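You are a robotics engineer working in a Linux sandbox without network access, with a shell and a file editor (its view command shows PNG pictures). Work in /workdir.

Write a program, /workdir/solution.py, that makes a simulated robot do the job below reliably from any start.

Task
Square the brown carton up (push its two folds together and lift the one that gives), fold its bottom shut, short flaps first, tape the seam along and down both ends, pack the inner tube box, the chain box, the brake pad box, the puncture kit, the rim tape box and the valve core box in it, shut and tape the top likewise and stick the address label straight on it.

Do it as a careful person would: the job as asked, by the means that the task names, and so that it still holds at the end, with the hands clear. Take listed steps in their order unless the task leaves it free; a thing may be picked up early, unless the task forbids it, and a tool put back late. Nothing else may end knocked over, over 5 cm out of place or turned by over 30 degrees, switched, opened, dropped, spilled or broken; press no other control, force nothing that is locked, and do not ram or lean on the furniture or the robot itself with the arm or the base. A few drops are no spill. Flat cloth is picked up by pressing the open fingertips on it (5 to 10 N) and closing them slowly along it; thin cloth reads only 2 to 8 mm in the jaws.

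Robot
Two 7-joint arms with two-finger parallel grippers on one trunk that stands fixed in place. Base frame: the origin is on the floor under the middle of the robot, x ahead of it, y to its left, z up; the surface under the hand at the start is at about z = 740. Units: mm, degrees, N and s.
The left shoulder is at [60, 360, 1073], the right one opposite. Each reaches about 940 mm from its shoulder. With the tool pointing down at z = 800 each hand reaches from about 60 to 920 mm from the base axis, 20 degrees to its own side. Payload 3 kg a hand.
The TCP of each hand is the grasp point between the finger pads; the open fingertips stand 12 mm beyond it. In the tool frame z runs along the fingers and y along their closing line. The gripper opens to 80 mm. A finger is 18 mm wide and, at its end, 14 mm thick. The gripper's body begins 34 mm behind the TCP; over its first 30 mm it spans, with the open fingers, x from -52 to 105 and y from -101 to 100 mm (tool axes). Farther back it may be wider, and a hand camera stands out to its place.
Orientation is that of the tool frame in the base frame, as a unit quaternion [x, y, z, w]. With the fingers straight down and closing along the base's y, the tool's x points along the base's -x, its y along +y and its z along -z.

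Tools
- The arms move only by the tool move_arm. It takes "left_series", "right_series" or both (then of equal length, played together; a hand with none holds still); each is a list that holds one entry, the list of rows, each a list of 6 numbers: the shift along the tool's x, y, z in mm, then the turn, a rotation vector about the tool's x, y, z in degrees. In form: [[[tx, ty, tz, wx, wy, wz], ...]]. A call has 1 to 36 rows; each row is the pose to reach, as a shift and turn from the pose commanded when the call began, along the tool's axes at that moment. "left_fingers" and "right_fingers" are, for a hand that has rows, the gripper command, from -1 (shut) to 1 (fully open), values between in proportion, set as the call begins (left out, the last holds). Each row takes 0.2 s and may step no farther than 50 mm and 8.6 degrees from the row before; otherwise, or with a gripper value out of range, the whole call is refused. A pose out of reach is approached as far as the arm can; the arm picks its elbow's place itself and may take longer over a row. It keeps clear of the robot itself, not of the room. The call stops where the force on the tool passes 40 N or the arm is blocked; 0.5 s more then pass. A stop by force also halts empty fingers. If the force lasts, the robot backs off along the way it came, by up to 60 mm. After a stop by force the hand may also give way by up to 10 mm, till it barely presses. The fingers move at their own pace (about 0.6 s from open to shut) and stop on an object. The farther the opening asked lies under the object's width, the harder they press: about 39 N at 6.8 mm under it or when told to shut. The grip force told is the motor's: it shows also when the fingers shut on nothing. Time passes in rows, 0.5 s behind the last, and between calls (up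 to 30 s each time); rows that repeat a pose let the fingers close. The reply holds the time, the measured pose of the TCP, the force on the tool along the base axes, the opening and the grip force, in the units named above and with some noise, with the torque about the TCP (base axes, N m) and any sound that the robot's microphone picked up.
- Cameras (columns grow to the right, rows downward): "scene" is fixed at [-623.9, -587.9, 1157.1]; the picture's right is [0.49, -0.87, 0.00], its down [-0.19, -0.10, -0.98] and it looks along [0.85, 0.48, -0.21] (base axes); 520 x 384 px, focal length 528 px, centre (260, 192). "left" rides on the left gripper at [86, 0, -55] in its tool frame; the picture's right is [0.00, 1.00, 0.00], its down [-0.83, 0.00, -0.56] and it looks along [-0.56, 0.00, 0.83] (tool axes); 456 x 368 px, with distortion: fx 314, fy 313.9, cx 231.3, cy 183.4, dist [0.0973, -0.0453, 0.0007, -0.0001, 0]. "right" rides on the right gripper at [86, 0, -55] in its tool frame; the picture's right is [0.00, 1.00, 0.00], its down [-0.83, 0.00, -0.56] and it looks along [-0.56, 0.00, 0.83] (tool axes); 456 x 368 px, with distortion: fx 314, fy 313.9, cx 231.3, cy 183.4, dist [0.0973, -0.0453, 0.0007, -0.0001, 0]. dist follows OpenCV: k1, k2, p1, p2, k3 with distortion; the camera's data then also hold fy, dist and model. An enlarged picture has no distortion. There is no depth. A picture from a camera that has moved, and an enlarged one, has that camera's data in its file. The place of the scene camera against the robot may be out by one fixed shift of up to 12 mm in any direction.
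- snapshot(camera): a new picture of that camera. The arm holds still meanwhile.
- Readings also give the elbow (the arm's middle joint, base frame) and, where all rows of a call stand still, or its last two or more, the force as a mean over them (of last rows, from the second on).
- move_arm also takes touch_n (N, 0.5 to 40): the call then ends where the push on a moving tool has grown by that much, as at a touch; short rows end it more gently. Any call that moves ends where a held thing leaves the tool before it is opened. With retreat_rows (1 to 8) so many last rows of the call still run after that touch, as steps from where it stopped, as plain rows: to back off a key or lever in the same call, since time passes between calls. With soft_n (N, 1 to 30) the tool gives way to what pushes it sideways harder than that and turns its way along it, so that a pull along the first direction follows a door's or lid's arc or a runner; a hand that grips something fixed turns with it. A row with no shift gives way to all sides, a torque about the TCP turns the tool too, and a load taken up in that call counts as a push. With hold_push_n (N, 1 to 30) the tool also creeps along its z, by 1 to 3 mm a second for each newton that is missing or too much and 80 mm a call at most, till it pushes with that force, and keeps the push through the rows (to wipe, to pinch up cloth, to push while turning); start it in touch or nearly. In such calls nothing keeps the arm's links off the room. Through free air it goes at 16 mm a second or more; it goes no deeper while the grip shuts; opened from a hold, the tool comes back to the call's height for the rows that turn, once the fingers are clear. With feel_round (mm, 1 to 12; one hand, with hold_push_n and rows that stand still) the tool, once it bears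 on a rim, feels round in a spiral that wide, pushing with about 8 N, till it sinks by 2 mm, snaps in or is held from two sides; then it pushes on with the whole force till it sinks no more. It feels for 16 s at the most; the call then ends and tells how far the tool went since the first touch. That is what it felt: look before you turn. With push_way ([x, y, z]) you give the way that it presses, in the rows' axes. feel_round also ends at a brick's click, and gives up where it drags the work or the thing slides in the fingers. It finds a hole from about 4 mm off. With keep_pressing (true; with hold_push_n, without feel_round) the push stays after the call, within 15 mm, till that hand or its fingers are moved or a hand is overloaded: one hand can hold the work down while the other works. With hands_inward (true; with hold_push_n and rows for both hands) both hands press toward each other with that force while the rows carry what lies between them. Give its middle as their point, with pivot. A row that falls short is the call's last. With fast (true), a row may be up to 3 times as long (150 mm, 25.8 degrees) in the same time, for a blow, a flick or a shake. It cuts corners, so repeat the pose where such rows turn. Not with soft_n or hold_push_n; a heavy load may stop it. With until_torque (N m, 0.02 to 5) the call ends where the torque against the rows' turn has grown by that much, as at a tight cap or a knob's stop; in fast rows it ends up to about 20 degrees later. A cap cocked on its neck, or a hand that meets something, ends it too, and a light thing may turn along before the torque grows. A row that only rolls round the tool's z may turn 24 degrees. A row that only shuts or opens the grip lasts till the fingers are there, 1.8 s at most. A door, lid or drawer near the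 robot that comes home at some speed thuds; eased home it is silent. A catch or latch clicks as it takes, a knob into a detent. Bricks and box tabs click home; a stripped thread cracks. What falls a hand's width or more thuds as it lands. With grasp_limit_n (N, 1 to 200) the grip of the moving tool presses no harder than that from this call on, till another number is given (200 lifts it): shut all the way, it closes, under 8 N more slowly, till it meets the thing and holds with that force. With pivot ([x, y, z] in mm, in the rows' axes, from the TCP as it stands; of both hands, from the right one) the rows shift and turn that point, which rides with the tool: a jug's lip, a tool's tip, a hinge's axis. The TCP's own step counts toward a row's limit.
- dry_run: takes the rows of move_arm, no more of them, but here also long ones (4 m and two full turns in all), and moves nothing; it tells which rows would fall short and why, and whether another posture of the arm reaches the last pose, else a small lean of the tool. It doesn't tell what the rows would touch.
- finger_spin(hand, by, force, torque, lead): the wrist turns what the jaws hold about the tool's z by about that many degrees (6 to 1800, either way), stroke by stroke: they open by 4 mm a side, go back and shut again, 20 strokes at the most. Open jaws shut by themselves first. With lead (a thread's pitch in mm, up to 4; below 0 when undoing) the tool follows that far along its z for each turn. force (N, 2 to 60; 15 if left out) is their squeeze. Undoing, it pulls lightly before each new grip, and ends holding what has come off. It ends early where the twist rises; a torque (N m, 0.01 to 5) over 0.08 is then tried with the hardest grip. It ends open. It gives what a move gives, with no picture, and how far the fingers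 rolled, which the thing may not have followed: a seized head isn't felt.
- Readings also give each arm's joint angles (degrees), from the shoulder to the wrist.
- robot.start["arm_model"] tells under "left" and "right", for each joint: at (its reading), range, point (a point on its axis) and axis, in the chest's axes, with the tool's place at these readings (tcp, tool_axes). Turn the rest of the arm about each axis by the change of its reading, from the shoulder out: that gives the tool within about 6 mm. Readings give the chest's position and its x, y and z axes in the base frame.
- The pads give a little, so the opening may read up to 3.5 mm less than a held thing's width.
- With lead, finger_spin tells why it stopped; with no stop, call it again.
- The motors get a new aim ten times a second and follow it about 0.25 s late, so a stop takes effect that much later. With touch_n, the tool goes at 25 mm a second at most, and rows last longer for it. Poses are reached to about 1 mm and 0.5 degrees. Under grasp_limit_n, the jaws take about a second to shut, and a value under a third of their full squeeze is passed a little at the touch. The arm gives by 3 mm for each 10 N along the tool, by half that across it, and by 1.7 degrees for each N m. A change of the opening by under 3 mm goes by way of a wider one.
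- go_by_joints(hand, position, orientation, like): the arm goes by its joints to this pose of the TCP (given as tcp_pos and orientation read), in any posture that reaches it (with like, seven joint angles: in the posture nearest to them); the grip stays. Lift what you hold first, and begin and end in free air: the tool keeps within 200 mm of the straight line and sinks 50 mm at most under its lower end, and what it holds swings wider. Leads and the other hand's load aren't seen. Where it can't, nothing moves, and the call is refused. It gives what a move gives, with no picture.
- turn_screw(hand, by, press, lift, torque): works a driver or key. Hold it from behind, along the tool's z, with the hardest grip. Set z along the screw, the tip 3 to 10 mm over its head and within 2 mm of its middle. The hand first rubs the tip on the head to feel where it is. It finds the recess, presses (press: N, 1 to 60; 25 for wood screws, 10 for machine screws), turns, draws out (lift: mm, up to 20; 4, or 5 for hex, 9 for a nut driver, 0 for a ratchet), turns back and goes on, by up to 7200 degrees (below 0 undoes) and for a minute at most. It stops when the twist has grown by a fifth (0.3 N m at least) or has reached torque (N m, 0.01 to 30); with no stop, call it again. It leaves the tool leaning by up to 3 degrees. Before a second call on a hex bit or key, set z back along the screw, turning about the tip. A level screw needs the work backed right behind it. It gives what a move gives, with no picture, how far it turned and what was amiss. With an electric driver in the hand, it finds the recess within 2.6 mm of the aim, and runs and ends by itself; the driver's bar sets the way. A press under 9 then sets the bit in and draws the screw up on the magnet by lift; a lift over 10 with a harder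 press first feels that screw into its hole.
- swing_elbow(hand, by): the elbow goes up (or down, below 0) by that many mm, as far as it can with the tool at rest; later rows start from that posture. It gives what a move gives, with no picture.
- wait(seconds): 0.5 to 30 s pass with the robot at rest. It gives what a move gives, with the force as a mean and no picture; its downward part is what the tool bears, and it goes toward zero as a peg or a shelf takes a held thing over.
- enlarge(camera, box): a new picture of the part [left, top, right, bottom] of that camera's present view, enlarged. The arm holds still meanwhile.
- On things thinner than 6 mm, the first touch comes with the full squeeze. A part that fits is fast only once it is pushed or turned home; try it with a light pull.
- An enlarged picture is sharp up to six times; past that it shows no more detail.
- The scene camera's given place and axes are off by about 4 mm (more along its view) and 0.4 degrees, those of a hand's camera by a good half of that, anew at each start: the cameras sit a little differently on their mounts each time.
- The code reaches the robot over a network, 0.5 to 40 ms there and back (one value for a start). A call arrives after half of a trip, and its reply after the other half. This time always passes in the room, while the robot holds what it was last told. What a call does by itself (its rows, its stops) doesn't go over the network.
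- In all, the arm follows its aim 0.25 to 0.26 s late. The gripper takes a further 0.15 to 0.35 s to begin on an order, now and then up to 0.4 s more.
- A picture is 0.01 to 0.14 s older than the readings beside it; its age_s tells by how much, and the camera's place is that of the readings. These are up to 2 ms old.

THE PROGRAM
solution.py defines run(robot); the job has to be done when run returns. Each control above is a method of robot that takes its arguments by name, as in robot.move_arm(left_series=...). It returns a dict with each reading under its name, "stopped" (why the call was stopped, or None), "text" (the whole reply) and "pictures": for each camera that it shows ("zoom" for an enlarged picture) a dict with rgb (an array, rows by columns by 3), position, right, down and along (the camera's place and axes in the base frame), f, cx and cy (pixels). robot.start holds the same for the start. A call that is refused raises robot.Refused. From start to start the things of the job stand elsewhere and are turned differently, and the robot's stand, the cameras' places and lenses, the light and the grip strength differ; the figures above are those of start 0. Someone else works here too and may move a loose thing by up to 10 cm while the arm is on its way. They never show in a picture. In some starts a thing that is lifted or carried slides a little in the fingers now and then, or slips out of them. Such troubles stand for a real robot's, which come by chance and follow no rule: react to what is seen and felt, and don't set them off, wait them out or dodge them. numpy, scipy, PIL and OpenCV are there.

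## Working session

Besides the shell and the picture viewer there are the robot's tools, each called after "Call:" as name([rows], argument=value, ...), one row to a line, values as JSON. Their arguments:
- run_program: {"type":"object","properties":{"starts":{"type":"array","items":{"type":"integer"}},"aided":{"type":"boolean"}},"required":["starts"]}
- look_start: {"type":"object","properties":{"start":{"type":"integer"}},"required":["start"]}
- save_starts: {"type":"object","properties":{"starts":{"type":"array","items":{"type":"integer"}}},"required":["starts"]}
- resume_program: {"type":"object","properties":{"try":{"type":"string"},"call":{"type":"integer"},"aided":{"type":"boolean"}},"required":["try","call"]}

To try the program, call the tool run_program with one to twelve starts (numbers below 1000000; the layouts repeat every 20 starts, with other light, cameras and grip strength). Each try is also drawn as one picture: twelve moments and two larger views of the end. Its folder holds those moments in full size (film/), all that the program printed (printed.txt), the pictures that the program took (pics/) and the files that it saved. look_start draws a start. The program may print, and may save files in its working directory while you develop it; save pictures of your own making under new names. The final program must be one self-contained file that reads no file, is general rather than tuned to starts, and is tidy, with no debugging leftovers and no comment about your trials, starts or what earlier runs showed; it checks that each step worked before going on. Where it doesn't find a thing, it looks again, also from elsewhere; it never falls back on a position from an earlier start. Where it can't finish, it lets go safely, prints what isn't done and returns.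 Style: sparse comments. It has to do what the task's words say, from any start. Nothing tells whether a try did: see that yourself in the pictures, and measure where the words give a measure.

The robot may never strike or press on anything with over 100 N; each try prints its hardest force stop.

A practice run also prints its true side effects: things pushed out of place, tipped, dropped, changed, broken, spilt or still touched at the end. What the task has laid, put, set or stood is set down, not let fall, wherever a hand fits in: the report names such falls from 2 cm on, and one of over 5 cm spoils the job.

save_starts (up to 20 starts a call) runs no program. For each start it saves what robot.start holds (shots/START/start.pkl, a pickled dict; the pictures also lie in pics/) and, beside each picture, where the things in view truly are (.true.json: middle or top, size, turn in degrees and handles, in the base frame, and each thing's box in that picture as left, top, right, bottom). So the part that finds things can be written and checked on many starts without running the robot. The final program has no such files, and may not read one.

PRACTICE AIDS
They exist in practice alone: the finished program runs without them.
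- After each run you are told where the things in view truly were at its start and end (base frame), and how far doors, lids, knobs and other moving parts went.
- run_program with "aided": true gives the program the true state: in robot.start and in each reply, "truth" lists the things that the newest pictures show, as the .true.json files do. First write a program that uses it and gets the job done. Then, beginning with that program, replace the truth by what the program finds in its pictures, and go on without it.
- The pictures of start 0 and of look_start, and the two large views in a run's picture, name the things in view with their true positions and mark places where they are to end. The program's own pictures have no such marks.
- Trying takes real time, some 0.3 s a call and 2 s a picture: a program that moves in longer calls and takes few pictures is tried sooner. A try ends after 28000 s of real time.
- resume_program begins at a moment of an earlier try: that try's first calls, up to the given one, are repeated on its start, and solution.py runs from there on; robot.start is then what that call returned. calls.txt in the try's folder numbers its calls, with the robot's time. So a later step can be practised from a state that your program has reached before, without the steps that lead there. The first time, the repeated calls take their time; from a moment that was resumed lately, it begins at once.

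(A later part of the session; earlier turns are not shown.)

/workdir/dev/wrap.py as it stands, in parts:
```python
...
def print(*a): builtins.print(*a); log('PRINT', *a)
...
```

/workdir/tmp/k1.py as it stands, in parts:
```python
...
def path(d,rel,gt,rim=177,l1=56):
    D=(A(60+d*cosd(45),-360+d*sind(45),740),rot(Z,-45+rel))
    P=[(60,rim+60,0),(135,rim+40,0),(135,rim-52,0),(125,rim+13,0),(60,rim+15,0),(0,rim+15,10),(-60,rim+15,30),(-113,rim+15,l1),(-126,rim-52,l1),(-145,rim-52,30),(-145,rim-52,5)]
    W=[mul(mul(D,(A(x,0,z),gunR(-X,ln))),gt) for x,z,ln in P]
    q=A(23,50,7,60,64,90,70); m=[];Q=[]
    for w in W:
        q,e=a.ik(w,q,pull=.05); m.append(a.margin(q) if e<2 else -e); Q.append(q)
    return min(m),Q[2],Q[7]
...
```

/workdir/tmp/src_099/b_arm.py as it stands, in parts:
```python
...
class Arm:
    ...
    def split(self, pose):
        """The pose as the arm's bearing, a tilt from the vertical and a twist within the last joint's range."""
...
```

Call:
run_program(starts=[532,552,572,522,525,528,529,531,534,535,536,539])

```text
start 532: the program ran to its end; ended at 848 s after 488 calls; force stops 0; side effects: none; picture: runs/100_start532/film.png
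truly, at the start (base frame, mm): brown carton middle [389.0, 35.0, 742.0], turned -76.0 degrees; inner tube box middle [337.0, 233.0, 761.0], turned -1.0 degrees; brown carton inside top [346.0, 24.0, 818.0], turned -76.0 degrees; chain box middle [337.0, 345.0, 754.0], turned 37.0 degrees; brake pad box middle [599.0, 81.0, 755.0], turned -121.0 degrees; puncture kit middle [481.0, 350.0, 751.0], turned -135.0 degrees; rim tape box middle [460.0, 236.0, 752.0], turned -105.0 degrees; valve core box middle [653.0, 254.0, 752.0], turned 71.0 degrees; address label middle [454.0, -465.0, 815.0], turned -77.0 degrees; leaflet middle [788.0, -58.0, 873.0], turned -91.0 degrees; brown carton back top flap middle [511.0, -90.0, 751.0], turned to 0.0 degrees (shut 90.0, open 0.0); sprocket spacer middle [553.0, 455.0, 755.0], turned -90.0 degrees; red tape gun middle [435.0, -288.0, 769.0], turned -1.0 degrees; brown carton right wall middle [433.0, -145.0, 744.0], turned to 2.0 degrees (shut 90.0, open 0.0); brown carton back wall middle [425.0, -111.0, 751.0], turned to 178.0 degrees (shut 90.0, open 0.0); brown carton left top flap middle [463.0, 89.0, 748.0], turned to 0.0 degrees (shut 90.0, open 0.0)
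truly, at the end (base frame, mm): brown carton middle [494.0, -10.0, 792.0], turned -162.0 degrees; address label middle [492.0, 32.0, 845.0], turned -74.0 degrees; brown carton front top flap middle [482.0, 26.0, 843.0], turned to 90.2 degrees (shut 90.0, open 0.0); brown carton back top flap middle [459.0, 100.0, 843.0], turned to 90.2 degrees (shut 90.0, open 0.0); brown carton right top flap middle [400.0, 41.0, 839.0], turned to 89.9 degrees (shut 90.0, open 0.0); brown carton left top flap middle [541.0, 85.0, 839.0], turned to 89.9 degrees (shut 90.0, open 0.0); brown carton back wall middle [447.0, 136.0, 792.0], turned to 90.1 degrees (shut 90.0, open 0.0); brown carton right wall middle [364.0, 29.0, 792.0], turned to 89.9 degrees (shut 90.0, open 0.0); brown carton left wall middle [577.0, 97.0, 792.0], turned to 89.9 degrees (shut 90.0, open 0.0); red tape gun middle [439.0, -293.0, 769.0], turned -4.0 degrees; leaflet middle [788.0, -58.0, 873.0], turned -91.0 degrees; sprocket spacer middle [553.0, 455.0, 755.0], turned -90.0 degrees; sprocket spacer middle [628.0, 455.0, 755.0], turned -90.0 degrees
truly, parts that move: brown carton back top flap turns from 90 (shut) to 0 (open) degrees: 0 at the start, -118.6 to 90.3 on the way, 90.2 at the end; brown carton right wall turns from 90 (shut) to 0 (open) degrees: 2 at the start, 2 to 133.8 on the way, 89.9 at the end; brown carton back wall turns from 90 (shut) to 0 (open) degrees: 178 at the start, 46.2 to 178 on the way, 90.1 at the end; brown carton left top flap turns from 90 (shut) to 0 (open) degrees: 0 at the start, -122.4 to 136.1 on the way, 89.9 at the end; brown carton right bottom flap turns from 90 (shut) to 0 (open) degrees: -0 at the start, -0 to 168 on the way, 89.7 at the end; brown carton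 back bottom flap turns from 90 (shut) to 0 (open) degrees: 0 at the start, 0 to 90 on the way, 90 at the end; brown carton right top flap turns from 90 (shut) to 0 (open) degrees: -0 at the start, -126.5 to 133.8 on the way, 89.9 at the end; brown carton front top flap turns from 90 (shut) to 0 (open) degrees: 0 at the start, -118 to 90.7 on the way, 90.2 at the end
pack the chain box: stopped in row 7 (left hand): the held thing left the tool; the commanded pose is now the measured one
The carton is packed, taped and labelled.

start 552: the program ran to its end; ended at 816 s after 472 calls; force stops 0; side effects: none; picture: runs/100_start552/film.png
truly, at the start (base frame, mm): inner tube box middle [338.0, 233.0, 761.0], turned -1.0 degrees; brown carton inside top [346.0, 24.0, 818.0], turned -76.0 degrees; chain box middle [337.0, 345.0, 754.0], turned 37.0 degrees; brake pad box middle [599.0, 81.0, 755.0], turned -121.0 degrees; puncture kit middle [481.0, 350.0, 751.0], turned -135.0 degrees; rim tape box middle [460.0, 236.0, 752.0], turned -105.0 degrees; valve core box middle [653.0, 254.0, 752.0], turned 71.0 degrees; address label middle [454.0, -465.0, 815.0], turned -77.0 degrees; brown carton back top flap middle [511.0, -90.0, 751.0], turned to 0.0 degrees (shut 90.0, open 0.0); sprocket spacer middle [553.0, 455.0, 755.0], turned -90.0 degrees; brown carton back wall middle [425.0, -111.0, 751.0], turned to 178.0 degrees (shut 90.0, open 0.0); leaflet middle [788.0, -58.0, 873.0], turned -91.0 degrees; sprocket spacer middle [628.0, 455.0, 755.0], turned -90.0 degrees; twelve-tooth sprocket middle [563.0, 540.0, 756.0], turned -90.0 degrees; brown carton front top flap middle [475.0, 56.0, 742.0], turned to 0.0 degrees (shut 90.0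, open 0.0); red tape gun middle [435.0, -288.0, 769.0], turned -1.0 degrees
truly, at the end (base frame, mm): brown carton middle [514.0, -7.0, 792.0], turned -164.0 degrees; address label middle [498.0, 33.0, 845.0], turned -73.0 degrees; brown carton back top flap middle [476.0, 102.0, 843.0], turned to 90.2 degrees (shut 90.0, open 0.0); brown carton front top flap middle [503.0, 30.0, 843.0], turned to 90.2 degrees (shut 90.0, open 0.0); brown carton left top flap middle [561.0, 85.0, 839.0], turned to 89.9 degrees (shut 90.0, open 0.0); brown carton right top flap middle [418.0, 47.0, 839.0], turned to 89.9 degrees (shut 90.0, open 0.0); brown carton back wall middle [466.0, 139.0, 792.0], turned to 92.4 degrees (shut 90.0, open 0.0); brown carton left wall middle [597.0, 97.0, 792.0], turned to 87.6 degrees (shut 90.0, open 0.0); brown carton right wall middle [382.0, 35.0, 792.0], turned to 87.6 degrees (shut 90.0, open 0.0); red tape gun middle [436.0, -279.0, 769.0], turned -1.0 degrees; leaflet middle [788.0, -58.0, 873.0], turned -91.0 degrees; sprocket spacer middle [553.0, 455.0, 755.0], turned -90.0 degrees; sprocket spacer middle [628.0, 455.0, 755.0], turned -90.0 degrees
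truly, parts that move: brown carton back top flap turns from 90 (shut) to 0 (open) degrees: 0 at the start, -117.2 to 90.3 on the way, 90.2 at the end; brown carton back wall turns from 90 (shut) to 0 (open) degrees: 178 at the start, 45 to 178 on the way, 92.4 at the end; brown carton front top flap turns from 90 (shut) to 0 (open) degrees: 0 at the start, -117.6 to 90.4 on the way, 90.2 at the end; brown carton right bottom flap turns from 90 (shut) to 0 (open) degrees: -0 at the start, -0 to 165.2 on the way, 89.7 at the end; brown carton back bottom flap turns from 90 (shut) to 0 (open) degrees: 0 at the start, 0 to 90.3 on the way, 90 at the end; brown carton right top flap turns from 90 (shut) to 0 (open) degrees: -0 at the start, -123.8 to 132.7 on the way, 89.9 at the end; brown carton left top flap turns from 90 (shut) to 0 (open) degrees: 0 at the start, -127.2 to 137 on the way, 89.9 at the end; brown carton left wall turns from 90 (shut) to 0 (open) degrees: 2 at the start, 2 to 135 on the way, 87.6 at the end
The carton is packed, taped and labelled.

start 572: the program ran to its end; ended at 829 s after 469 calls; force stops 0; side effects: none; picture: runs/100_start572/film.png
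truly, at the start (base frame, mm): brown carton middle [389.0, 35.0, 742.0], turned -76.0 degrees; inner tube box middle [337.0, 233.0, 761.0], turned -1.0 degrees; brown carton inside top [346.0, 24.0, 818.0], turned -76.0 degrees; chain box middle [337.0, 345.0, 754.0], turned 37.0 degrees; brake pad box middle [599.0, 81.0, 755.0], turned -121.0 degrees; puncture kit middle [481.0, 350.0, 751.0], turned -135.0 degrees; rim tape box middle [460.0, 236.0, 752.0], turned -105.0 degrees; valve core box middle [653.0, 254.0, 752.0], turned 71.0 degrees; address label middle [454.0, -465.0, 815.0], turned -77.0 degrees; sprocket spacer middle [553.0, 455.0, 755.0], turned -90.0 degrees; brown carton back top flap middle [511.0, -90.0, 751.0], turned to 0.0 degrees (shut 90.0, open 0.0); brown carton back wall middle [425.0, -111.0, 751.0], turned to 178.0 degrees (shut 90.0, open 0.0); sprocket spacer middle [628.0, 455.0, 755.0], turned -90.0 degrees; brown carton front top flap middle [475.0, 56.0, 742.0], turned to 0.0 degrees (shut 90.0, open 0.0); brown carton back bottom flap middle [339.0, -132.0, 751.0], turned to 0.0 degrees (shut 90.0, open 0.0); spacer rest middle [628.0, 498.0, 747.0], turned -90.0 degrees
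truly, at the end (base frame, mm): brown carton middle [493.0, -6.0, 792.0], turned -163.0 degrees; address label middle [484.0, 40.0, 845.0], turned -72.0 degrees; brown carton front top flap middle [481.0, 31.0, 843.0], turned to 90.2 degrees (shut 90.0, open 0.0); brown carton back top flap middle [457.0, 104.0, 843.0], turned to 90.2 degrees (shut 90.0, open 0.0); brown carton right top flap middle [399.0, 46.0, 839.0], turned to 89.9 degrees (shut 90.0, open 0.0); brown carton left top flap middle [540.0, 89.0, 839.0], turned to 89.9 degrees (shut 90.0, open 0.0); brown carton back wall middle [446.0, 141.0, 792.0], turned to 90.4 degrees (shut 90.0, open 0.0); brown carton right wall middle [362.0, 34.0, 792.0], turned to 89.6 degrees (shut 90.0, open 0.0); brown carton left wall middle [576.0, 101.0, 792.0], turned to 89.6 degrees (shut 90.0, open 0.0); red tape gun middle [435.0, -300.0, 769.0], turned -4.0 degrees; leaflet middle [788.0, -58.0, 873.0], turned -91.0 degrees; sprocket spacer middle [553.0, 455.0, 755.0], turned -90.0 degrees; sprocket spacer middle [628.0, 455.0, 755.0], turned -90.0 degrees
truly, parts that move: brown carton back top flap turns from 90 (shut) to 0 (open) degrees: 0 at the start, -116.1 to 90.3 on the way, 90.2 at the end; brown carton back wall turns from 90 (shut) to 0 (open) degrees: 178 at the start, 46.3 to 178 on the way, 90.4 at the end; brown carton front top flap turns from 90 (shut) to 0 (open) degrees: 0 at the start, -117 to 90.6 on the way, 90.2 at the end; brown carton back bottom flap turns from 90 (shut) to 0 (open) degrees: 0 at the start, 0 to 90.3 on the way, 90 at the end; brown carton right bottom flap turns from 90 (shut) to 0 (open) degrees: -0 at the start, -0 to 167.9 on the way, 89.7 at the end; brown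 carton right top flap turns from 90 (shut) to 0 (open) degrees: -0 at the start, -124.4 to 132.8 on the way, 89.9 at the end; brown carton left top flap turns from 90 (shut) to 0 (open) degrees: 0 at the start, -125.9 to 132.2 on the way, 89.9 at the end; brown carton left wall turns from 90 (shut) to 0 (open) degrees: 2 at the start, 2 to 133.7 on the way, 89.6 at the end
The carton is packed, taped and labelled.

start 522: the program ran to its end; ended at 941 s after 535 calls; force stops 0; side effects: none; picture: runs/100_start522/film.png
truly, at the start (base frame, mm): brown carton middle [423.0, 100.0, 742.0], turned -90.0 degrees; inner tube box middle [420.0, 412.0, 761.0], turned 117.0 degrees; brown carton inside top [378.0, 100.0, 818.0], turned -90.0 degrees; chain box middle [314.0, 415.0, 754.0], turned 84.0 degrees; brake pad box middle [600.0, 31.0, 755.0], turned -131.0 degrees; puncture kit middle [638.0, 167.0, 751.0], turned -103.0 degrees; rim tape box middle [671.0, 353.0, 752.0], turned 77.0 degrees; valve core box middle [512.0, 381.0, 752.0], turned -127.0 degrees; address label middle [423.0, -410.0, 815.0], turned -90.0 degrees; brown carton back top flap middle [512.0, -50.0, 751.0], turned to 0.0 degrees (shut 90.0, open 0.0); brown carton back wall middle [423.0, -50.0, 751.0], turned to 178.0 degrees (shut 90.0, open 0.0); brown carton back bottom flap middle [334.0, -50.0, 751.0], turned to 0.0 degrees (shut 90.0, open 0.0); red tape gun middle [452.0, -254.0, 769.0], turned 0.0 degrees; brown carton front top flap middle [512.0, 100.0, 742.0], turned to 0.0 degrees (shut 90.0, open 0.0); brown carton left top flap middle [508.0, 135.0, 748.0], turned to 0.0 degrees (shut 90.0, open 0.0); brown carton left wall middle [423.0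, 135.0, 748.0], turned to 2.0 degrees (shut 90.0, open 0.0)
truly, at the end (base frame, mm): brown carton middle [490.0, 43.0, 792.0], turned -163.0 degrees; address label middle [478.0, 88.0, 845.0], turned -73.0 degrees; brown carton back top flap middle [456.0, 154.0, 843.0], turned to 90.1 degrees (shut 90.0, open 0.0); brown carton front top flap middle [479.0, 80.0, 843.0], turned to 90.2 degrees (shut 90.0, open 0.0); brown carton left top flap middle [538.0, 138.0, 839.0], turned to 89.8 degrees (shut 90.0, open 0.0); brown carton right top flap middle [397.0, 95.0, 839.0], turned to 89.8 degrees (shut 90.0, open 0.0); brown carton back wall middle [444.0, 190.0, 792.0], turned to 90.3 degrees (shut 90.0, open 0.0); brown carton left wall middle [574.0, 150.0, 792.0], turned to 89.7 degrees (shut 90.0, open 0.0); brown carton right wall middle [360.0, 84.0, 792.0], turned to 89.7 degrees (shut 90.0, open 0.0); brown carton back bottom flap middle [456.0, 154.0, 742.0], turned to 90.0 degrees (shut 90.0, open 0.0); red tape gun middle [454.0, -262.0, 769.0], turned 0.0 degrees; sprocket spacer middle [553.0, 505.0, 755.0], turned -90.0 degrees; leaflet middle [787.0, 25.0, 873.0], turned -90.0 degrees; sprocket spacer middle [628.0, 505.0, 755.0], turned -90.0 degrees
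truly, parts that move: brown carton back top flap turns from 90 (shut) to 0 (open) degrees: 0 at the start, -119.1 to 90.3 on the way, 90.1 at the end; brown carton back wall turns from 90 (shut) to 0 (open) degrees: 178 at the start, 45.5 to 178 on the way, 90.3 at the end; brown carton back bottom flap turns from 90 (shut) to 0 (open) degrees: 0 at the start, 0 to 90 on the way, 90 at the end; brown carton front top flap turns from 90 (shut) to 0 (open) degrees: 0 at the start, -114.4 to 90.5 on the way, 90.2 at the end; brown carton left top flap turns from 90 (shut) to 0 (open) degrees: 0 at the start, -128.5 to 120.9 on the way, 89.8 at the end; brown carton left wall turns from 90 (shut) to 0 (open) degrees: 2 at the start, 2 to 134.5 on the way, 89.7 at the end; brown carton left bottom flap turns from 90 (shut) to 0 (open) degrees: 0 at the start, 0 to 165.7 on the way, 89.7 at the end; brown carton right top flap turns from 90 (shut) to 0 (open) degrees: -0 at the start, -120.5 to 128.6 on the way, 89.8 at the end
pack the rim tape box: stopped in row 17 (left hand): the held thing left the tool; the commanded pose is now the measured one
pack the inner tube box: stopped in row 10 (left hand): the held thing left the tool; the commanded pose is now the measured one
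pack the inner tube box: stopped in row 8 (left hand): the held thing left the tool; the commanded pose is now the measured one
pack the inner tube box: the inner tube box is not in the hand
The carton is packed, taped and labelled.

start 525: the program ran to its end; ended at 820 s after 456 calls; force stops 0; side effects: none; picture: runs/100_start525/film.png
truly, at the start (base frame, mm): inner tube box middle [412.0, 304.0, 761.0], turned 0.0 degrees; brown carton inside top [623.0, 91.0, 818.0], turned 175.0 degrees; chain box middle [429.0, 430.0, 754.0], turned -27.0 degrees; brake pad box middle [334.0, 416.0, 755.0], turned -89.0 degrees; puncture kit middle [533.0, 291.0, 751.0], turned -79.0 degrees; rim tape box middle [613.0, 366.0, 752.0], turned -67.0 degrees; valve core box middle [750.0, 275.0, 752.0], turned 67.0 degrees; address label middle [434.0, -405.0, 815.0], turned -102.0 degrees; brown carton back top flap middle [463.0, -30.0, 751.0], turned to 0.0 degrees (shut 90.0, open 0.0); brown carton back wall middle [470.0, 59.0, 751.0], turned to 178.0 degrees (shut 90.0, open 0.0); sprocket spacer middle [603.0, 505.0, 755.0], turned -90.0 degrees; brown carton right wall middle [435.0, 61.0, 744.0], turned to 2.0 degrees (shut 90.0, open 0.0); brown carton front top flap middle [612.0, -42.0, 742.0], turned to 0.0 degrees (shut 90.0, open 0.0); red tape gun middle [490.0, -250.0, 769.0], turned 1.0 degrees; brown carton left top flap middle [647.0, -41.0, 748.0], turned to 0.0 degrees (shut 90.0, open 0.0); sprocket spacer middle [678.0, 505.0, 755.0], turned -90.0 degrees
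truly, at the end (base frame, mm): brown carton middle [557.0, 40.0, 792.0], turned -162.0 degrees; address label middle [545.0, 85.0, 845.0], turned -73.0 degrees; brown carton back top flap middle [522.0, 150.0, 843.0], turned to 90.1 degrees (shut 90.0, open 0.0); brown carton front top flap middle [545.0, 77.0, 843.0], turned to 90.1 degrees (shut 90.0, open 0.0); brown carton left top flap middle [603.0, 136.0, 839.0], turned to 89.8 degrees (shut 90.0, open 0.0); brown carton right top flap middle [463.0, 91.0, 839.0], turned to 89.8 degrees (shut 90.0, open 0.0); brown carton back wall middle [510.0, 187.0, 792.0], turned to 90.1 degrees (shut 90.0, open 0.0); brown carton left wall middle [640.0, 148.0, 792.0], turned to 89.9 degrees (shut 90.0, open 0.0); brown carton right wall middle [427.0, 80.0, 792.0], turned to 89.9 degrees (shut 90.0, open 0.0); brown carton back bottom flap middle [522.0, 150.0, 742.0], turned to 90.0 degrees (shut 90.0, open 0.0); red tape gun middle [489.0, -269.0, 769.0], turned -2.0 degrees; sprocket spacer middle [603.0, 505.0, 755.0], turned -90.0 degrees; leaflet middle [869.0, -9.0, 873.0], turned -84.0 degrees; sprocket spacer middle [678.0, 505.0, 755.0], turned -90.0 degrees
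truly, parts that move: brown carton back top flap turns from 90 (shut) to 0 (open) degrees: 0 at the start, -118.9 to 90.3 on the way, 90.1 at the end; brown carton back wall turns from 90 (shut) to 0 (open) degrees: 178 at the start, 46 to 178 on the way, 90.1 at the end; brown carton right wall turns from 90 (shut) to 0 (open) degrees: 2 at the start, 2 to 134 on the way, 89.9 at the end; brown carton front top flap turns from 90 (shut) to 0 (open) degrees: 0 at the start, -113.5 to 90.3 on the way, 90.1 at the end; brown carton left top flap turns from 90 (shut) to 0 (open) degrees: 0 at the start, -126.7 to 135.5 on the way, 89.8 at the end; brown carton right bottom flap turns from 90 (shut) to 0 (open) degrees: -0 at the start, -0 to 162.9 on the way, 89.7 at the end; brown carton back bottom flap turns from 90 (shut) to 0 (open) degrees: 0 at the start, 0 to 90.3 on the way, 90 at the end; brown carton front bottom flap turns from 90 (shut) to 0 (open) degrees: 0 at the start, 0 to 90.3 on the way, 90 at the end
The carton is packed, taped and labelled.

start 528: the program ran to its end; ended at 780 s after 446 calls; force stops 0; side effects: none; picture: runs/100_start528/film.png
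truly, at the start (base frame, mm): brown carton middle [573.0, 200.0, 742.0], turned -90.0 degrees; inner tube box middle [611.0, 465.0, 761.0], turned 97.0 degrees; brown carton inside top [528.0, 200.0, 818.0], turned -90.0 degrees; chain box middle [498.0, 470.0, 754.0], turned 3.0 degrees; brake pad box middle [804.0, 486.0, 755.0], turned -163.0 degrees; puncture kit middle [757.0, 402.0, 751.0], turned -172.0 degrees; rim tape box middle [759.0, 306.0, 752.0], turned 70.0 degrees; valve core box middle [705.0, 512.0, 752.0], turned 98.0 degrees; address label middle [573.0, -310.0, 815.0], turned -90.0 degrees; brown carton back bottom flap middle [484.0, 50.0, 751.0], turned to 0.0 degrees (shut 90.0, open 0.0); brown carton right bottom flap middle [488.0, 15.0, 744.0], turned to -0.0 degrees (shut 90.0, open 0.0); brown carton back wall middle [573.0, 50.0, 751.0], turned to 178.0 degrees (shut 90.0, open 0.0); brown carton left bottom flap middle [488.0, 235.0, 748.0], turned to 0.0 degrees (shut 90.0, open 0.0); brown carton front bottom flap middle [484.0, 200.0, 742.0], turned to 0.0 degrees (shut 90.0, open 0.0); brown carton back top flap middle [662.0, 50.0, 751.0], turned to 0.0 degrees (shut 90.0, open 0.0); brown carton left wall middle [573.0, 235.0, 748.0], turned to 2.0 degrees (shut 90.0, open 0.0)
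truly, at the end (base frame, mm): brown carton middle [545.0, 61.0, 792.0], turned -163.0 degrees; address label middle [532.0, 102.0, 845.0], turned -74.0 degrees; brown carton front top flap middle [534.0, 98.0, 843.0], turned to 90.2 degrees (shut 90.0, open 0.0); brown carton back top flap middle [509.0, 171.0, 843.0], turned to 90.2 degrees (shut 90.0, open 0.0); brown carton right top flap middle [450.0, 114.0, 839.0], turned to 89.9 degrees (shut 90.0, open 0.0); brown carton left top flap middle [592.0, 155.0, 839.0], turned to 89.9 degrees (shut 90.0, open 0.0); brown carton back wall middle [498.0, 208.0, 792.0], turned to 91.2 degrees (shut 90.0, open 0.0); brown carton right wall middle [414.0, 102.0, 792.0], turned to 88.8 degrees (shut 90.0, open 0.0); brown carton left wall middle [628.0, 167.0, 792.0], turned to 88.8 degrees (shut 90.0, open 0.0); red tape gun middle [601.0, -159.0, 769.0], turned -7.0 degrees; brown carton back bottom flap middle [509.0, 171.0, 742.0], turned to 90.0 degrees (shut 90.0, open 0.0); label feeder middle [599.0, -310.0, 777.0], turned -90.0 degrees
truly, parts that move: brown carton back bottom flap turns from 90 (shut) to 0 (open) degrees: 0 at the start, 0 to 90.3 on the way, 90 at the end; brown carton right bottom flap turns from 90 (shut) to 0 (open) degrees: -0 at the start, -0 to 158.2 on the way, 89.7 at the end; brown carton back wall turns from 90 (shut) to 0 (open) degrees: 178 at the start, 45.3 to 178 on the way, 91.2 at the end; brown carton left bottom flap turns from 90 (shut) to 0 (open) degrees: 0 at the start, 0 to 163.8 on the way, 89.7 at the end; brown carton front bottom flap turns from 90 (shut) to 0 (open) degrees: 0 at the start, 0 to 90.3 on the way, 90 at the end; brown carton back top flap turns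 from 90 (shut) to 0 (open) degrees: 0 at the start, -118.2 to 90.3 on the way, 90.2 at the end; brown carton left wall turns from 90 (shut) to 0 (open) degrees: 2 at the start, 2 to 134.7 on the way, 88.8 at the end; brown carton left top flap turns from 90 (shut) to 0 (open) degrees: 0 at the start, -125.9 to 132.9 on the way, 89.9 at the end
The carton is packed, taped and labelled.

start 529: the program ran to its end; ended at 793 s after 450 calls; force stops 0; side effects: none; picture: runs/100_start529/film.png
truly, at the start (base frame, mm): brown carton middle [548.0, 39.0, 742.0], turned -89.0 degrees; inner tube box middle [458.0, 243.0, 761.0], turned 160.0 degrees; brown carton inside top [503.0, 38.0, 818.0], turned -89.0 degrees; chain box middle [603.0, 344.0, 754.0], turned 57.0 degrees; brake pad box middle [655.0, 219.0, 755.0], turned -19.0 degrees; puncture kit middle [722.0, 102.0, 751.0], turned 87.0 degrees; rim tape box middle [503.0, 363.0, 752.0], turned 92.0 degrees; valve core box middle [706.0, 355.0, 752.0], turned 22.0 degrees; address label middle [607.0, -446.0, 815.0], turned -95.0 degrees; brown carton back wall middle [551.0, -111.0, 751.0], turned to 178.0 degrees (shut 90.0, open 0.0); brown carton back top flap middle [640.0, -109.0, 751.0], turned to 0.0 degrees (shut 90.0, open 0.0); red tape gun middle [606.0, -285.0, 769.0], turned 6.0 degrees; brown carton back bottom flap middle [462.0, -113.0, 751.0], turned to 0.0 degrees (shut 90.0, open 0.0); brown carton front top flap middle [637.0, 41.0, 742.0], turned to 0.0 degrees (shut 90.0, open 0.0); sprocket spacer middle [653.0, 455.0, 755.0], turned -90.0 degrees; brown carton left wall middle [547.0, 74.0, 748.0], turned to 2.0 degrees (shut 90.0, open 0.0)
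truly, at the end (base frame, mm): brown carton middle [517.0, 15.0, 792.0], turned -164.0 degrees; address label middle [503.0, 58.0, 845.0], turned -74.0 degrees; brown carton back top flap middle [481.0, 125.0, 843.0], turned to 90.2 degrees (shut 90.0, open 0.0); brown carton front top flap middle [506.0, 52.0, 843.0], turned to 90.2 degrees (shut 90.0, open 0.0); brown carton right top flap middle [423.0, 69.0, 839.0], turned to 89.9 degrees (shut 90.0, open 0.0); brown carton left top flap middle [565.0, 108.0, 839.0], turned to 89.9 degrees (shut 90.0, open 0.0); brown carton back wall middle [471.0, 162.0, 792.0], turned to 91.4 degrees (shut 90.0, open 0.0); brown carton right wall middle [386.0, 57.0, 792.0], turned to 88.6 degrees (shut 90.0, open 0.0); brown carton left wall middle [601.0, 120.0, 792.0], turned to 88.6 degrees (shut 90.0, open 0.0); red tape gun middle [612.0, -293.0, 769.0], turned 7.0 degrees; sprocket spacer middle [653.0, 455.0, 755.0], turned -90.0 degrees
truly, parts that move: brown carton back wall turns from 90 (shut) to 0 (open) degrees: 178 at the start, 45.6 to 178 on the way, 91.4 at the end; brown carton back top flap turns from 90 (shut) to 0 (open) degrees: 0 at the start, -119.9 to 90.3 on the way, 90.2 at the end; brown carton back bottom flap turns from 90 (shut) to 0 (open) degrees: 0 at the start, 0 to 90.2 on the way, 90 at the end; brown carton front top flap turns from 90 (shut) to 0 (open) degrees: 0 at the start, -116.8 to 90.3 on the way, 90.2 at the end; brown carton left wall turns from 90 (shut) to 0 (open) degrees: 2 at the start, 2 to 134.4 on the way, 88.6 at the end; brown carton right bottom flap turns from 90 (shut) to 0 (open) degrees: -0 at the start, -0 to 166.6 on the way, 89.7 at the end; brown carton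 right wall turns from 90 (shut) to 0 (open) degrees: 2 at the start, 2 to 90.4 on the way, 88.6 at the end; brown carton left bottom flap turns from 90 (shut) to 0 (open) degrees: 0 at the start, 0 to 164.8 on the way, 89.7 at the end
The carton is packed, taped and labelled.

start 531: the program ran to its end; ended at 797 s after 457 calls; force stops 0; side effects: none; picture: runs/100_start531/film.png
truly, at the start (base frame, mm): brown carton middle [532.0, 92.0, 742.0], turned -85.0 degrees; inner tube box middle [473.0, 281.0, 761.0], turned -176.0 degrees; brown carton inside top [488.0, 87.0, 818.0], turned -85.0 degrees; chain box middle [505.0, 400.0, 754.0], turned -157.0 degrees; brake pad box middle [812.0, 355.0, 755.0], turned 7.0 degrees; puncture kit middle [708.0, 306.0, 751.0], turned 72.0 degrees; rim tape box middle [617.0, 312.0, 752.0], turned 52.0 degrees; valve core box middle [719.0, 131.0, 752.0], turned 26.0 degrees; address label middle [559.0, -399.0, 815.0], turned -88.0 degrees; red tape gun middle [640.0, -254.0, 769.0], turned -1.0 degrees; brown carton right top flap middle [635.0, -84.0, 744.0], turned to -0.0 degrees (shut 90.0, open 0.0); brown carton back top flap middle [635.0, -49.0, 751.0], turned to 0.0 degrees (shut 90.0, open 0.0); brown carton right wall middle [550.0, -93.0, 744.0], turned to 2.0 degrees (shut 90.0, open 0.0); brown carton back wall middle [547.0, -58.0, 751.0], turned to 178.0 degrees (shut 90.0, open 0.0); brown carton right bottom flap middle [466.0, -101.0, 744.0], turned to -0.0 degrees (shut 90.0, open 0.0); brown carton back bottom flap middle [458.0, -66.0, 751.0], turned to 0.0 degrees (shut 90.0, open 0.0)
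truly, at the end (base frame, mm): brown carton middle [568.0, 12.0, 792.0], turned -161.0 degrees; address label middle [561.0, 55.0, 845.0], turned -71.0 degrees; brown carton front top flap middle [556.0, 48.0, 843.0], turned to 90.2 degrees (shut 90.0, open 0.0); brown carton back top flap middle [532.0, 122.0, 843.0], turned to 90.1 degrees (shut 90.0, open 0.0); brown carton right top flap middle [474.0, 62.0, 839.0], turned to 89.9 degrees (shut 90.0, open 0.0); brown carton left top flap middle [614.0, 109.0, 839.0], turned to 89.9 degrees (shut 90.0, open 0.0); brown carton back wall middle [520.0, 158.0, 792.0], turned to 90.1 degrees (shut 90.0, open 0.0); brown carton right wall middle [438.0, 50.0, 792.0], turned to 89.9 degrees (shut 90.0, open 0.0); brown carton left wall middle [650.0, 121.0, 792.0], turned to 89.9 degrees (shut 90.0, open 0.0); red tape gun middle [635.0, -259.0, 769.0], turned -5.0 degrees
truly, parts that move: brown carton right top flap turns from 90 (shut) to 0 (open) degrees: -0 at the start, -121.8 to 129.5 on the way, 89.9 at the end; brown carton back top flap turns from 90 (shut) to 0 (open) degrees: 0 at the start, -120.1 to 90.3 on the way, 90.1 at the end; brown carton right wall turns from 90 (shut) to 0 (open) degrees: 2 at the start, 2 to 134.4 on the way, 89.9 at the end; brown carton back wall turns from 90 (shut) to 0 (open) degrees: 178 at the start, 45.6 to 178 on the way, 90.1 at the end; brown carton right bottom flap turns from 90 (shut) to 0 (open) degrees: -0 at the start, -0 to 161.6 on the way, 89.7 at the end; brown carton back bottom flap turns from 90 (shut) to 0 (open) degrees: 0 at the start, 0 to 90.2 on the way, 90 at the end; brown carton left bottom flap turns from 90 (shut) to 0 (open) degrees: 0 at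 the start, 0 to 168 on the way, 89.7 at the end; brown carton left wall turns from 90 (shut) to 0 (open) degrees: 2 at the start, 2 to 134.4 on the way, 89.9 at the end
pack the puncture kit: stopped in row 8 (left hand): the held thing left the tool; the commanded pose is now the measured one
The carton is packed, taped and labelled.

start 534: the program ran to its end; ended at 820 s after 471 calls; force stops 0; side effects: none; picture: runs/100_start534/film.png
truly, at the start (base frame, mm): brown carton middle [424.0, -19.0, 742.0], turned -77.0 degrees; inner tube box middle [407.0, 175.0, 761.0], turned -11.0 degrees; brown carton inside top [381.0, -29.0, 818.0], turned -77.0 degrees; chain box middle [387.0, 321.0, 754.0], turned 130.0 degrees; brake pad box middle [624.0, 62.0, 755.0], turned 67.0 degrees; puncture kit middle [565.0, 217.0, 751.0], turned -171.0 degrees; rim tape box middle [662.0, 174.0, 752.0], turned 118.0 degrees; valve core box middle [661.0, 323.0, 752.0], turned -150.0 degrees; address label middle [473.0, -501.0, 815.0], turned -103.0 degrees; red tape gun middle [518.0, -326.0, 769.0], turned 10.0 degrees; brown carton back top flap middle [544.0, -145.0, 751.0], turned to 0.0 degrees (shut 90.0, open 0.0); brown carton back wall middle [458.0, -165.0, 751.0], turned to 178.0 degrees (shut 90.0, open 0.0); brown carton right bottom flap middle [383.0, -218.0, 744.0], turned to -0.0 degrees (shut 90.0, open 0.0); brown carton back bottom flap middle [371.0, -185.0, 751.0], turned to 0.0 degrees (shut 90.0, open 0.0); brown carton front top flap middle [511.0, 1.0, 742.0], turned to 0.0 degrees (shut 90.0, open 0.0); brown carton left top flap middle [499.0, 35.0, 748.0], turned to 0.0 degrees (shut 90.0, open 0.0)
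truly, at the end (base frame, mm): brown carton middle [494.0, -10.0, 792.0], turned -162.0 degrees; address label middle [484.0, 34.0, 845.0], turned -73.0 degrees; brown carton front top flap middle [483.0, 26.0, 843.0], turned to 90.2 degrees (shut 90.0, open 0.0); brown carton back top flap middle [458.0, 100.0, 843.0], turned to 90.1 degrees (shut 90.0, open 0.0); brown carton right top flap middle [400.0, 40.0, 839.0], turned to 89.9 degrees (shut 90.0, open 0.0); brown carton left top flap middle [540.0, 85.0, 839.0], turned to 89.9 degrees (shut 90.0, open 0.0); brown carton back wall middle [446.0, 136.0, 792.0], turned to 90.4 degrees (shut 90.0, open 0.0); brown carton right wall middle [364.0, 29.0, 792.0], turned to 89.6 degrees (shut 90.0, open 0.0); brown carton left wall middle [577.0, 97.0, 792.0], turned to 89.6 degrees (shut 90.0, open 0.0); sprocket spacer middle [603.0, 405.0, 755.0], turned -90.0 degrees; red tape gun middle [520.0, -347.0, 769.0], turned 7.0 degrees; sprocket spacer middle [678.0, 405.0, 755.0], turned -90.0 degrees
truly, parts that move: brown carton back top flap turns from 90 (shut) to 0 (open) degrees: 0 at the start, -118 to 90.3 on the way, 90.1 at the end; brown carton back wall turns from 90 (shut) to 0 (open) degrees: 178 at the start, 46.5 to 178 on the way, 90.4 at the end; brown carton right bottom flap turns from 90 (shut) to 0 (open) degrees: -0 at the start, -0 to 167.8 on the way, 89.7 at the end; brown carton back bottom flap turns from 90 (shut) to 0 (open) degrees: 0 at the start, 0 to 90.1 on the way, 90 at the end; brown carton front top flap turns from 90 (shut) to 0 (open) degrees: 0 at the start, -116.3 to 90.5 on the way, 90.2 at the end; brown carton left top flap turns from 90 (shut) to 0 (open) degrees: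 0 at the start, -125.3 to 132.3 on the way, 89.9 at the end; brown carton left wall turns from 90 (shut) to 0 (open) degrees: 2 at the start, 2 to 133.5 on the way, 89.6 at the end; brown carton left bottom flap turns from 90 (shut) to 0 (open) degrees: 0 at the start, 0 to 159.6 on the way, 89.7 at the end
The carton is packed, taped and labelled.

start 535: the program ran to its end; ended at 807 s after 464 calls; force stops 0; side effects: none; picture: runs/100_start535/film.png
truly, at the start (base frame, mm): brown carton middle [425.0, 29.0, 742.0], turned -78.0 degrees; inner tube box middle [499.0, 229.0, 761.0], turned -161.0 degrees; brown carton inside top [381.0, 19.0, 818.0], turned -78.0 degrees; chain box middle [469.0, 378.0, 754.0], turned 1.0 degrees; brake pad box middle [693.0, 265.0, 755.0], turned 96.0 degrees; puncture kit middle [678.0, -1.0, 751.0], turned -36.0 degrees; rim tape box middle [673.0, 110.0, 752.0], turned 51.0 degrees; valve core box middle [617.0, 313.0, 752.0], turned 108.0 degrees; address label middle [402.0, -470.0, 815.0], turned -79.0 degrees; sprocket spacer middle [603.0, 455.0, 755.0], turned -90.0 degrees; sprocket spacer middle [678.0, 455.0, 755.0], turned -90.0 degrees; sprocket spacer middle [753.0, 455.0, 755.0], turned -90.0 degrees; spacer rest middle [678.0, 498.0, 747.0], turned -90.0 degrees; twelve-tooth sprocket middle [613.0, 540.0, 756.0], turned -90.0 degrees; brown carton back top flap middle [543.0, -99.0, 751.0], turned to 0.0 degrees (shut 90.0, open 0.0); red tape gun middle [473.0, -293.0, 769.0], turned 4.0 degrees
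truly, at the end (base frame, mm): brown carton middle [513.0, 16.0, 792.0], turned -162.0 degrees; address label middle [504.0, 61.0, 845.0], turned -69.0 degrees; brown carton front top flap middle [502.0, 52.0, 843.0], turned to 90.2 degrees (shut 90.0, open 0.0); brown carton back top flap middle [478.0, 126.0, 843.0], turned to 90.2 degrees (shut 90.0, open 0.0); brown carton right top flap middle [420.0, 67.0, 839.0], turned to 89.9 degrees (shut 90.0, open 0.0); brown carton left top flap middle [560.0, 111.0, 839.0], turned to 89.9 degrees (shut 90.0, open 0.0); brown carton back wall middle [467.0, 162.0, 792.0], turned to 90.2 degrees (shut 90.0, open 0.0); brown carton right wall middle [383.0, 56.0, 792.0], turned to 89.8 degrees (shut 90.0, open 0.0); brown carton left wall middle [597.0, 123.0, 792.0], turned to 89.8 degrees (shut 90.0, open 0.0); brown carton back bottom flap middle [478.0, 126.0, 742.0], turned to 90.0 degrees (shut 90.0, open 0.0); red tape gun middle [471.0, -304.0, 769.0], turned -1.0 degrees; sprocket spacer middle [603.0, 455.0, 755.0], turned -90.0 degrees; sprocket spacer middle [678.0, 455.0, 755.0], turned -90.0 degrees
truly, parts that move: brown carton back top flap turns from 90 (shut) to 0 (open) degrees: 0 at the start, -120.2 to 90.3 on the way, 90.2 at the end; brown carton back bottom flap turns from 90 (shut) to 0 (open) degrees: 0 at the start, 0 to 90 on the way, 90 at the end; brown carton back wall turns from 90 (shut) to 0 (open) degrees: 178 at the start, 46.5 to 178 on the way, 90.2 at the end; brown carton right top flap turns from 90 (shut) to 0 (open) degrees: -0 at the start, -123.5 to 135.6 on the way, 89.9 at the end; brown carton right wall turns from 90 (shut) to 0 (open) degrees: 2 at the start, 2 to 90.3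 on the way, 89.8 at the end; brown carton left top flap turns from 90 (shut) to 0 (open) degrees: 0 at the start, -124.8 to 133.7 on the way, 89.9 at the end; brown carton front top flap turns from 90 (shut) to 0 (open) degrees: 0 at the start, -117.9 to 90.6 on the way, 90.2 at the end; brown carton left wall turns from 90 (shut) to 0 (open) degrees: 2 at the start, 2 to 133.5 on the way, 89.8 at the end
The carton is packed, taped and labelled.

start 536: the program ran to its end; ended at 793 s after 458 calls; force stops 0; side effects: none; picture: runs/100_start536/film.png
truly, at the start (base frame, mm): brown carton middle [614.0, 18.0, 742.0], turned -92.0 degrees; inner tube box middle [579.0, 225.0, 761.0], turned 163.0 degrees; brown carton inside top [570.0, 20.0, 818.0], turned -92.0 degrees; chain box middle [540.0, 366.0, 754.0], turned -18.0 degrees; brake pad box middle [724.0, 203.0, 755.0], turned -64.0 degrees; puncture kit middle [638.0, 343.0, 751.0], turned 93.0 degrees; rim tape box middle [803.0, 113.0, 752.0], turned -85.0 degrees; valve core box middle [830.0, 219.0, 752.0], turned 37.0 degrees; address label middle [647.0, -467.0, 815.0], turned -96.0 degrees; brown carton back wall middle [609.0, -132.0, 751.0], turned to 178.0 degrees (shut 90.0, open 0.0); brown carton back bottom flap middle [520.0, -128.0, 751.0], turned to 0.0 degrees (shut 90.0, open 0.0); brown carton right wall middle [607.0, -167.0, 744.0], turned to 2.0 degrees (shut 90.0, open 0.0); brown carton right bottom flap middle [522.0, -163.0, 744.0], turned to -0.0 degrees (shut 90.0, open 0.0); brown carton back top flap middle [697.0, -135.0, 751.0], turned to 0.0 degrees (shut 90.0, open 0.0); brown carton left bottom flap middle [531.0, 57.0, 748.0], turned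 to 0.0 degrees (shut 90.0, open 0.0); brown carton front bottom flap middle [526.0, 22.0, 742.0], turned to 0.0 degrees (shut 90.0, open 0.0)
truly, at the end (base frame, mm): brown carton middle [595.0, -94.0, 792.0], turned -163.0 degrees; address label middle [586.0, -52.0, 845.0], turned -74.0 degrees; brown carton front top flap middle [584.0, -58.0, 843.0], turned to 90.2 degrees (shut 90.0, open 0.0); brown carton back top flap middle [559.0, 16.0, 843.0], turned to 90.1 degrees (shut 90.0, open 0.0); brown carton right top flap middle [501.0, -42.0, 839.0], turned to 89.9 degrees (shut 90.0, open 0.0); brown carton left top flap middle [642.0, 0.0, 839.0], turned to 89.9 degrees (shut 90.0, open 0.0); brown carton back wall middle [548.0, 52.0, 792.0], turned to 91.0 degrees (shut 90.0, open 0.0); brown carton right wall middle [465.0, -54.0, 792.0], turned to 89.0 degrees (shut 90.0, open 0.0); brown carton left wall middle [679.0, 12.0, 792.0], turned to 89.0 degrees (shut 90.0, open 0.0); red tape gun middle [668.0, -306.0, 769.0], turned -4.0 degrees; label feeder middle [673.0, -470.0, 777.0], turned -96.0 degrees
truly, parts that move: brown carton back wall turns from 90 (shut) to 0 (open) degrees: 178 at the start, 46 to 178 on the way, 91 at the end; brown carton back bottom flap turns from 90 (shut) to 0 (open) degrees: 0 at the start, 0 to 90.3 on the way, 90 at the end; brown carton right wall turns from 90 (shut) to 0 (open) degrees: 2 at the start, 2 to 134 on the way, 89 at the end; brown carton right bottom flap turns from 90 (shut) to 0 (open) degrees: -0 at the start, -0 to 162.2 on the way, 89.7 at the end; brown carton back top flap turns from 90 (shut) to 0 (open) degrees: 0 at the start, -113.9 to 90.3 on the way, 90.1 at the end; brown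 carton left bottom flap turns from 90 (shut) to 0 (open) degrees: 0 at the start, 0 to 160.8 on the way, 89.7 at the end; brown carton front bottom flap turns from 90 (shut) to 0 (open) degrees: 0 at the start, 0 to 90.3 on the way, 90 at the end; brown carton left wall turns from 90 (shut) to 0 (open) degrees: 2 at the start, 2 to 134 on the way, 89 at the end
The carton is packed, taped and labelled.

start 539: the program ran to its end; ended at 810 s after 459 calls; force stops 0; side effects: none; picture: runs/100_start539/film.png
truly, at the start (base frame, mm): brown carton middle [468.0, -6.0, 742.0], turned -74.0 degrees; inner tube box middle [367.0, 181.0, 761.0], turned -21.0 degrees; brown carton inside top [425.0, -18.0, 818.0], turned -74.0 degrees; chain box middle [392.0, 328.0, 754.0], turned -167.0 degrees; brake pad box middle [490.0, 229.0, 755.0], turned -118.0 degrees; puncture kit middle [651.0, 139.0, 751.0], turned 78.0 degrees; rim tape box middle [646.0, 29.0, 752.0], turned 59.0 degrees; valve core box middle [618.0, 270.0, 752.0], turned -134.0 degrees; address label middle [500.0, -518.0, 815.0], turned -85.0 degrees; brown carton back top flap middle [594.0, -126.0, 751.0], turned to 0.0 degrees (shut 90.0, open 0.0); brown carton back wall middle [509.0, -150.0, 751.0], turned to 178.0 degrees (shut 90.0, open 0.0); red tape gun middle [497.0, -330.0, 769.0], turned -9.0 degrees; sprocket spacer middle [603.0, 405.0, 755.0], turned -90.0 degrees; brown carton back bottom flap middle [423.0, -175.0, 751.0], turned to 0.0 degrees (shut 90.0, open 0.0); brown carton right bottom flap middle [437.0, -207.0, 744.0], turned to -0.0 degrees (shut 90.0, open 0.0); brown carton left top flap middle [540.0, 51.0, 748.0], turned to 0.0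 degrees (shut 90.0, open 0.0)
truly, at the end (base frame, mm): brown carton middle [514.0, -27.0, 792.0], turned -162.0 degrees; address label middle [505.0, 14.0, 845.0], turned -69.0 degrees; brown carton back top flap middle [477.0, 83.0, 843.0], turned to 90.1 degrees (shut 90.0, open 0.0); brown carton front top flap middle [502.0, 10.0, 843.0], turned to 90.2 degrees (shut 90.0, open 0.0); brown carton left top flap middle [560.0, 68.0, 839.0], turned to 89.9 degrees (shut 90.0, open 0.0); brown carton right top flap middle [419.0, 24.0, 839.0], turned to 89.9 degrees (shut 90.0, open 0.0); brown carton back wall middle [465.0, 119.0, 792.0], turned to 90.8 degrees (shut 90.0, open 0.0); brown carton left wall middle [596.0, 80.0, 792.0], turned to 89.2 degrees (shut 90.0, open 0.0); brown carton right wall middle [383.0, 12.0, 792.0], turned to 89.2 degrees (shut 90.0, open 0.0); red tape gun middle [494.0, -333.0, 769.0], turned -10.0 degrees; sprocket spacer middle [603.0, 405.0, 755.0], turned -90.0 degrees; sprocket spacer middle [678.0, 405.0, 755.0], turned -90.0 degrees
truly, parts that move: brown carton back top flap turns from 90 (shut) to 0 (open) degrees: 0 at the start, -115.4 to 90.3 on the way, 90.1 at the end; brown carton back wall turns from 90 (shut) to 0 (open) degrees: 178 at the start, 45.6 to 178 on the way, 90.8 at the end; brown carton back bottom flap turns from 90 (shut) to 0 (open) degrees: 0 at the start, 0 to 90.3 on the way, 90 at the end; brown carton right bottom flap turns from 90 (shut) to 0 (open) degrees: -0 at the start, -0 to 164.3 on the way, 89.7 at the end; brown carton left top flap turns from 90 (shut) to 0 (open) degrees: 0 at the start, -126.9 to 136.6 on the way, 89.9 at the end; brown carton front top flap turns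 from 90 (shut) to 0 (open) degrees: 0 at the start, -117.2 to 90.6 on the way, 90.2 at the end; brown carton left wall turns from 90 (shut) to 0 (open) degrees: 2 at the start, 2 to 134.4 on the way, 89.2 at the end; brown carton left bottom flap turns from 90 (shut) to 0 (open) degrees: 0 at the start, 0 to 164 on the way, 89.7 at the end
The carton is packed, taped and labelled.
```

```bash
cd /workdir; cp solution.py tmp/final_100.py; rm -rf tmp/src_100; cp -r src tmp/src_100; cat tmp/cat.py; ls runs/100_start552/pics | grep png | tr '\n' ' '; sed -n 1,5p runs/100_start552/calls.txt | cut -c1-200; grep -n snapshot runs/100_start552/calls.txt | cut -c1-60 | tr '\n' ';'
```

```text
import sys,cv2,numpy as np
# cat.py per_row files...
n=int(sys.argv[1]); ims=[cv2.imread(f) for f in sys.argv[2:]]
h=max(i.shape[0] for i in ims); ims=[np.pad(i,((0,h-i.shape[0]),(0,0),(0,0))) for i in ims]
rows=[np.hstack(ims[k:k+n]) for k in range(0,len(ims),n)]; w=max(r.shape[1] for r in rows)
cv2.imwrite('/workdir/tmp/m.png',np.vstack([np.pad(r,((0,0),(0,w-r.shape[1]),(0,0))) for r in rows]))
000_left.png 000_right.png 000_scene.png 002_left.png 003_right.png 005_left.png 006_right.png 010_left.png 012_left.png 015_left.png 016_right.png 027_left.png 028_right.png 032_left.png 033_right.png 049_left.png 050_right.png 067_left.png 068_right.png 076_left.png 077_right.png 089_left.png 090_right.png 099_left.png 100_right.png 107_right.png 109_right.png 116_right.png 120_left.png 129_right.png 200_left.png 201_right.png 203_left.png 204_right.png 219_left.png 220_right.png 236_left.png 237_right.png 250_left.png 251_right.png 255_left.png 257_left.png 268_left.png 272_left.png 274_left.png 284_left.png 288_left.png 290_left.png 301_left.png 304_left.png 306_left.png 317_left.png 320_left.png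 322_left.png 333_left.png 336_left.png 338_left.png 349_left.png 351_left.png 352_right.png 361_left.png 362_right.png 378_left.png 379_right.png 390_left.png 391_right.png 398_right.png 400_right.png 406_right.png 409_left.png 417_right.png 483_left.png 484_right.png 486_left.png 487_right.png 489_right.png 510_left.png 511_right.png 522_left.png 523_right.png 1 2.5 s move_arm
2 2.5 s snapshot
3 2.6 s snapshot
4 4.8 s move_arm
5 4.8 s snapshot
2:2 2.5 s snapshot;3:3 2.6 s snapshot;5:5 4.8 s snapshot;6:6 4.9 s snapshot;9:9 8.8 s snapshot;11:11 10.8 s snapshot;13:13 16.7 s snapshot;14:14 16.8 s snapshot;23:23 29.9 s snapshot;24:24 30.0 s snapshot;27:27 35.4 s snapshot;28:28 35.5 s snapshot;40:40 66.4 s snapshot;41:41 66.5 s snapshot;54:54 94.6 s snapshot;55:55 94.6 s snapshot;61:61 110.1 s snapshot;62:62 110.1 s snapshot;72:72 129.2 s snapshot;73:73 129.3 s snapshot;80:80 142.3 s snapshot;81:81 142.3 s snapshot;87:87 151.8 s snapshot;89:89 152.8 s snapshot;95:95 160.9 s snapshot;98:98 170.6 s snapshot;106:106 180.8 s snapshot;169:169 272.1 s snapshot;170:170 272.2 s snapshot;172:172 274.3 s snapshot;173:173 274.4 s snapshot;187:187 298.7 s snapshot;188:188 298.8 s snapshot;202:202 337.1 s snapshot;203:203 337.2 s snapshot;214:214 364.4 s snapshot;215:215 364.4 s snapshot;219:219 372.8 s snapshot;221:221 373.7 s snapshot;231:231 395.6 s snapshot;234:234 399.7 s snapshot;236:236 400.6 s snapshot;246:246 419.9 s snapshot;249:249 426.6 s snapshot;251:251 427.4 s snapshot;261:261 447.0 s snapshot;264:264 452.7 s snapshot;266:266 453.6 s snapshot;276:276 473.9 s snapshot;279:279 478.1 s snapshot;281:281 479.0 s snapshot;291:291 499.2 s snapshot;294:294 504.6 s snapshot;296:296 506.3 s snapshot;306:306 525.0 s snapshot;308:308 528.4 s snapshot;309:309 528.4 s snapshot;318:318 550.9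 s snapshot;319:319 550.9 s snapshot;334:334 578.7 s snapshot;335:335 578.7 s snapshot;345:345 610.4 s snapshot;346:346 610.5 s snapshot;352:352 618.6 s snapshot;354:354 619.5 s snapshot;360:360 627.7 s snapshot;363:363 637.4 s snapshot;371:371 647.3 s snapshot;434:434 739.3 s snapshot;435:435 739.3 s snapshot;437:437 743.1 s snapshot;438:438 743.1 s snapshot;440:440 746.7 s snapshot;460:460 795.3 s snapshot;461:461 795.4 s snapshot;471:471 815.5 s snapshot;472:472 815.6 s snapshot;
```

```bash
cd /workdir && cat > tmp/ver.py <<'E'
import sys,glob,os,cv2,numpy as np
runs=sorted(glob.glob('/workdir/runs/%s_*'%sys.argv[1])); rows=[]
for r in runs:
    fs=sorted(f for f in glob.glob(r+'/pics/*.png') if 'scene' not in f); n=[int(os.path.basename(f).split('_')[0]) for f in fs]
    big=[i+1 for i in range(len(n)-1) if n[i+1]-n[i]>45]
    if len(big)<2: print(r,'gaps',big); continue
    b,t=big[0],big[-1]
    # contents: the last left picture of the run of left-only pictures
    side=['left' in os.path.basename(f) for f in fs]
    c=max(i for i in range(b,t) if all(side[i-3:i+1]))
    sel=[b,b+1,c,t,t+1,len(fs)-2]
    ims=[cv2.imread(fs[i])[20:320,70:400] for i in sel]
    row=np.hstack(ims).copy(); cv2.putText(row,r[-3:],(4,22),0,0.8,(0,0,255),2); rows.append(row); print(r[-3:],len(big),[n[i] for i in sel])
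for k in range(0,len(rows),4): cv2.imwrite('/workdir/tmp/v%d.png'%(k//4),np.vstack(rows[k:k+4]))
E
python3 tmp/ver.py 100
```

```text
522 2 [190, 191, 428, 550, 551, 589]
525 2 [196, 197, 345, 465, 466, 504]
528 2 [185, 186, 336, 456, 457, 495]
529 2 [194, 195, 339, 462, 463, 500]
531 2 [186, 187, 348, 468, 469, 508]
532 2 [201, 202, 371, 498, 499, 537]
534 2 [201, 202, 357, 482, 483, 520]
535 2 [202, 203, 348, 474, 475, 513]
536 2 [199, 200, 346, 468, 469, 507]
539 2 [199, 200, 346, 470, 471, 510]
552 2 [200, 201, 351, 483, 484, 522]
572 2 [200, 201, 354, 481, 482, 519]
```

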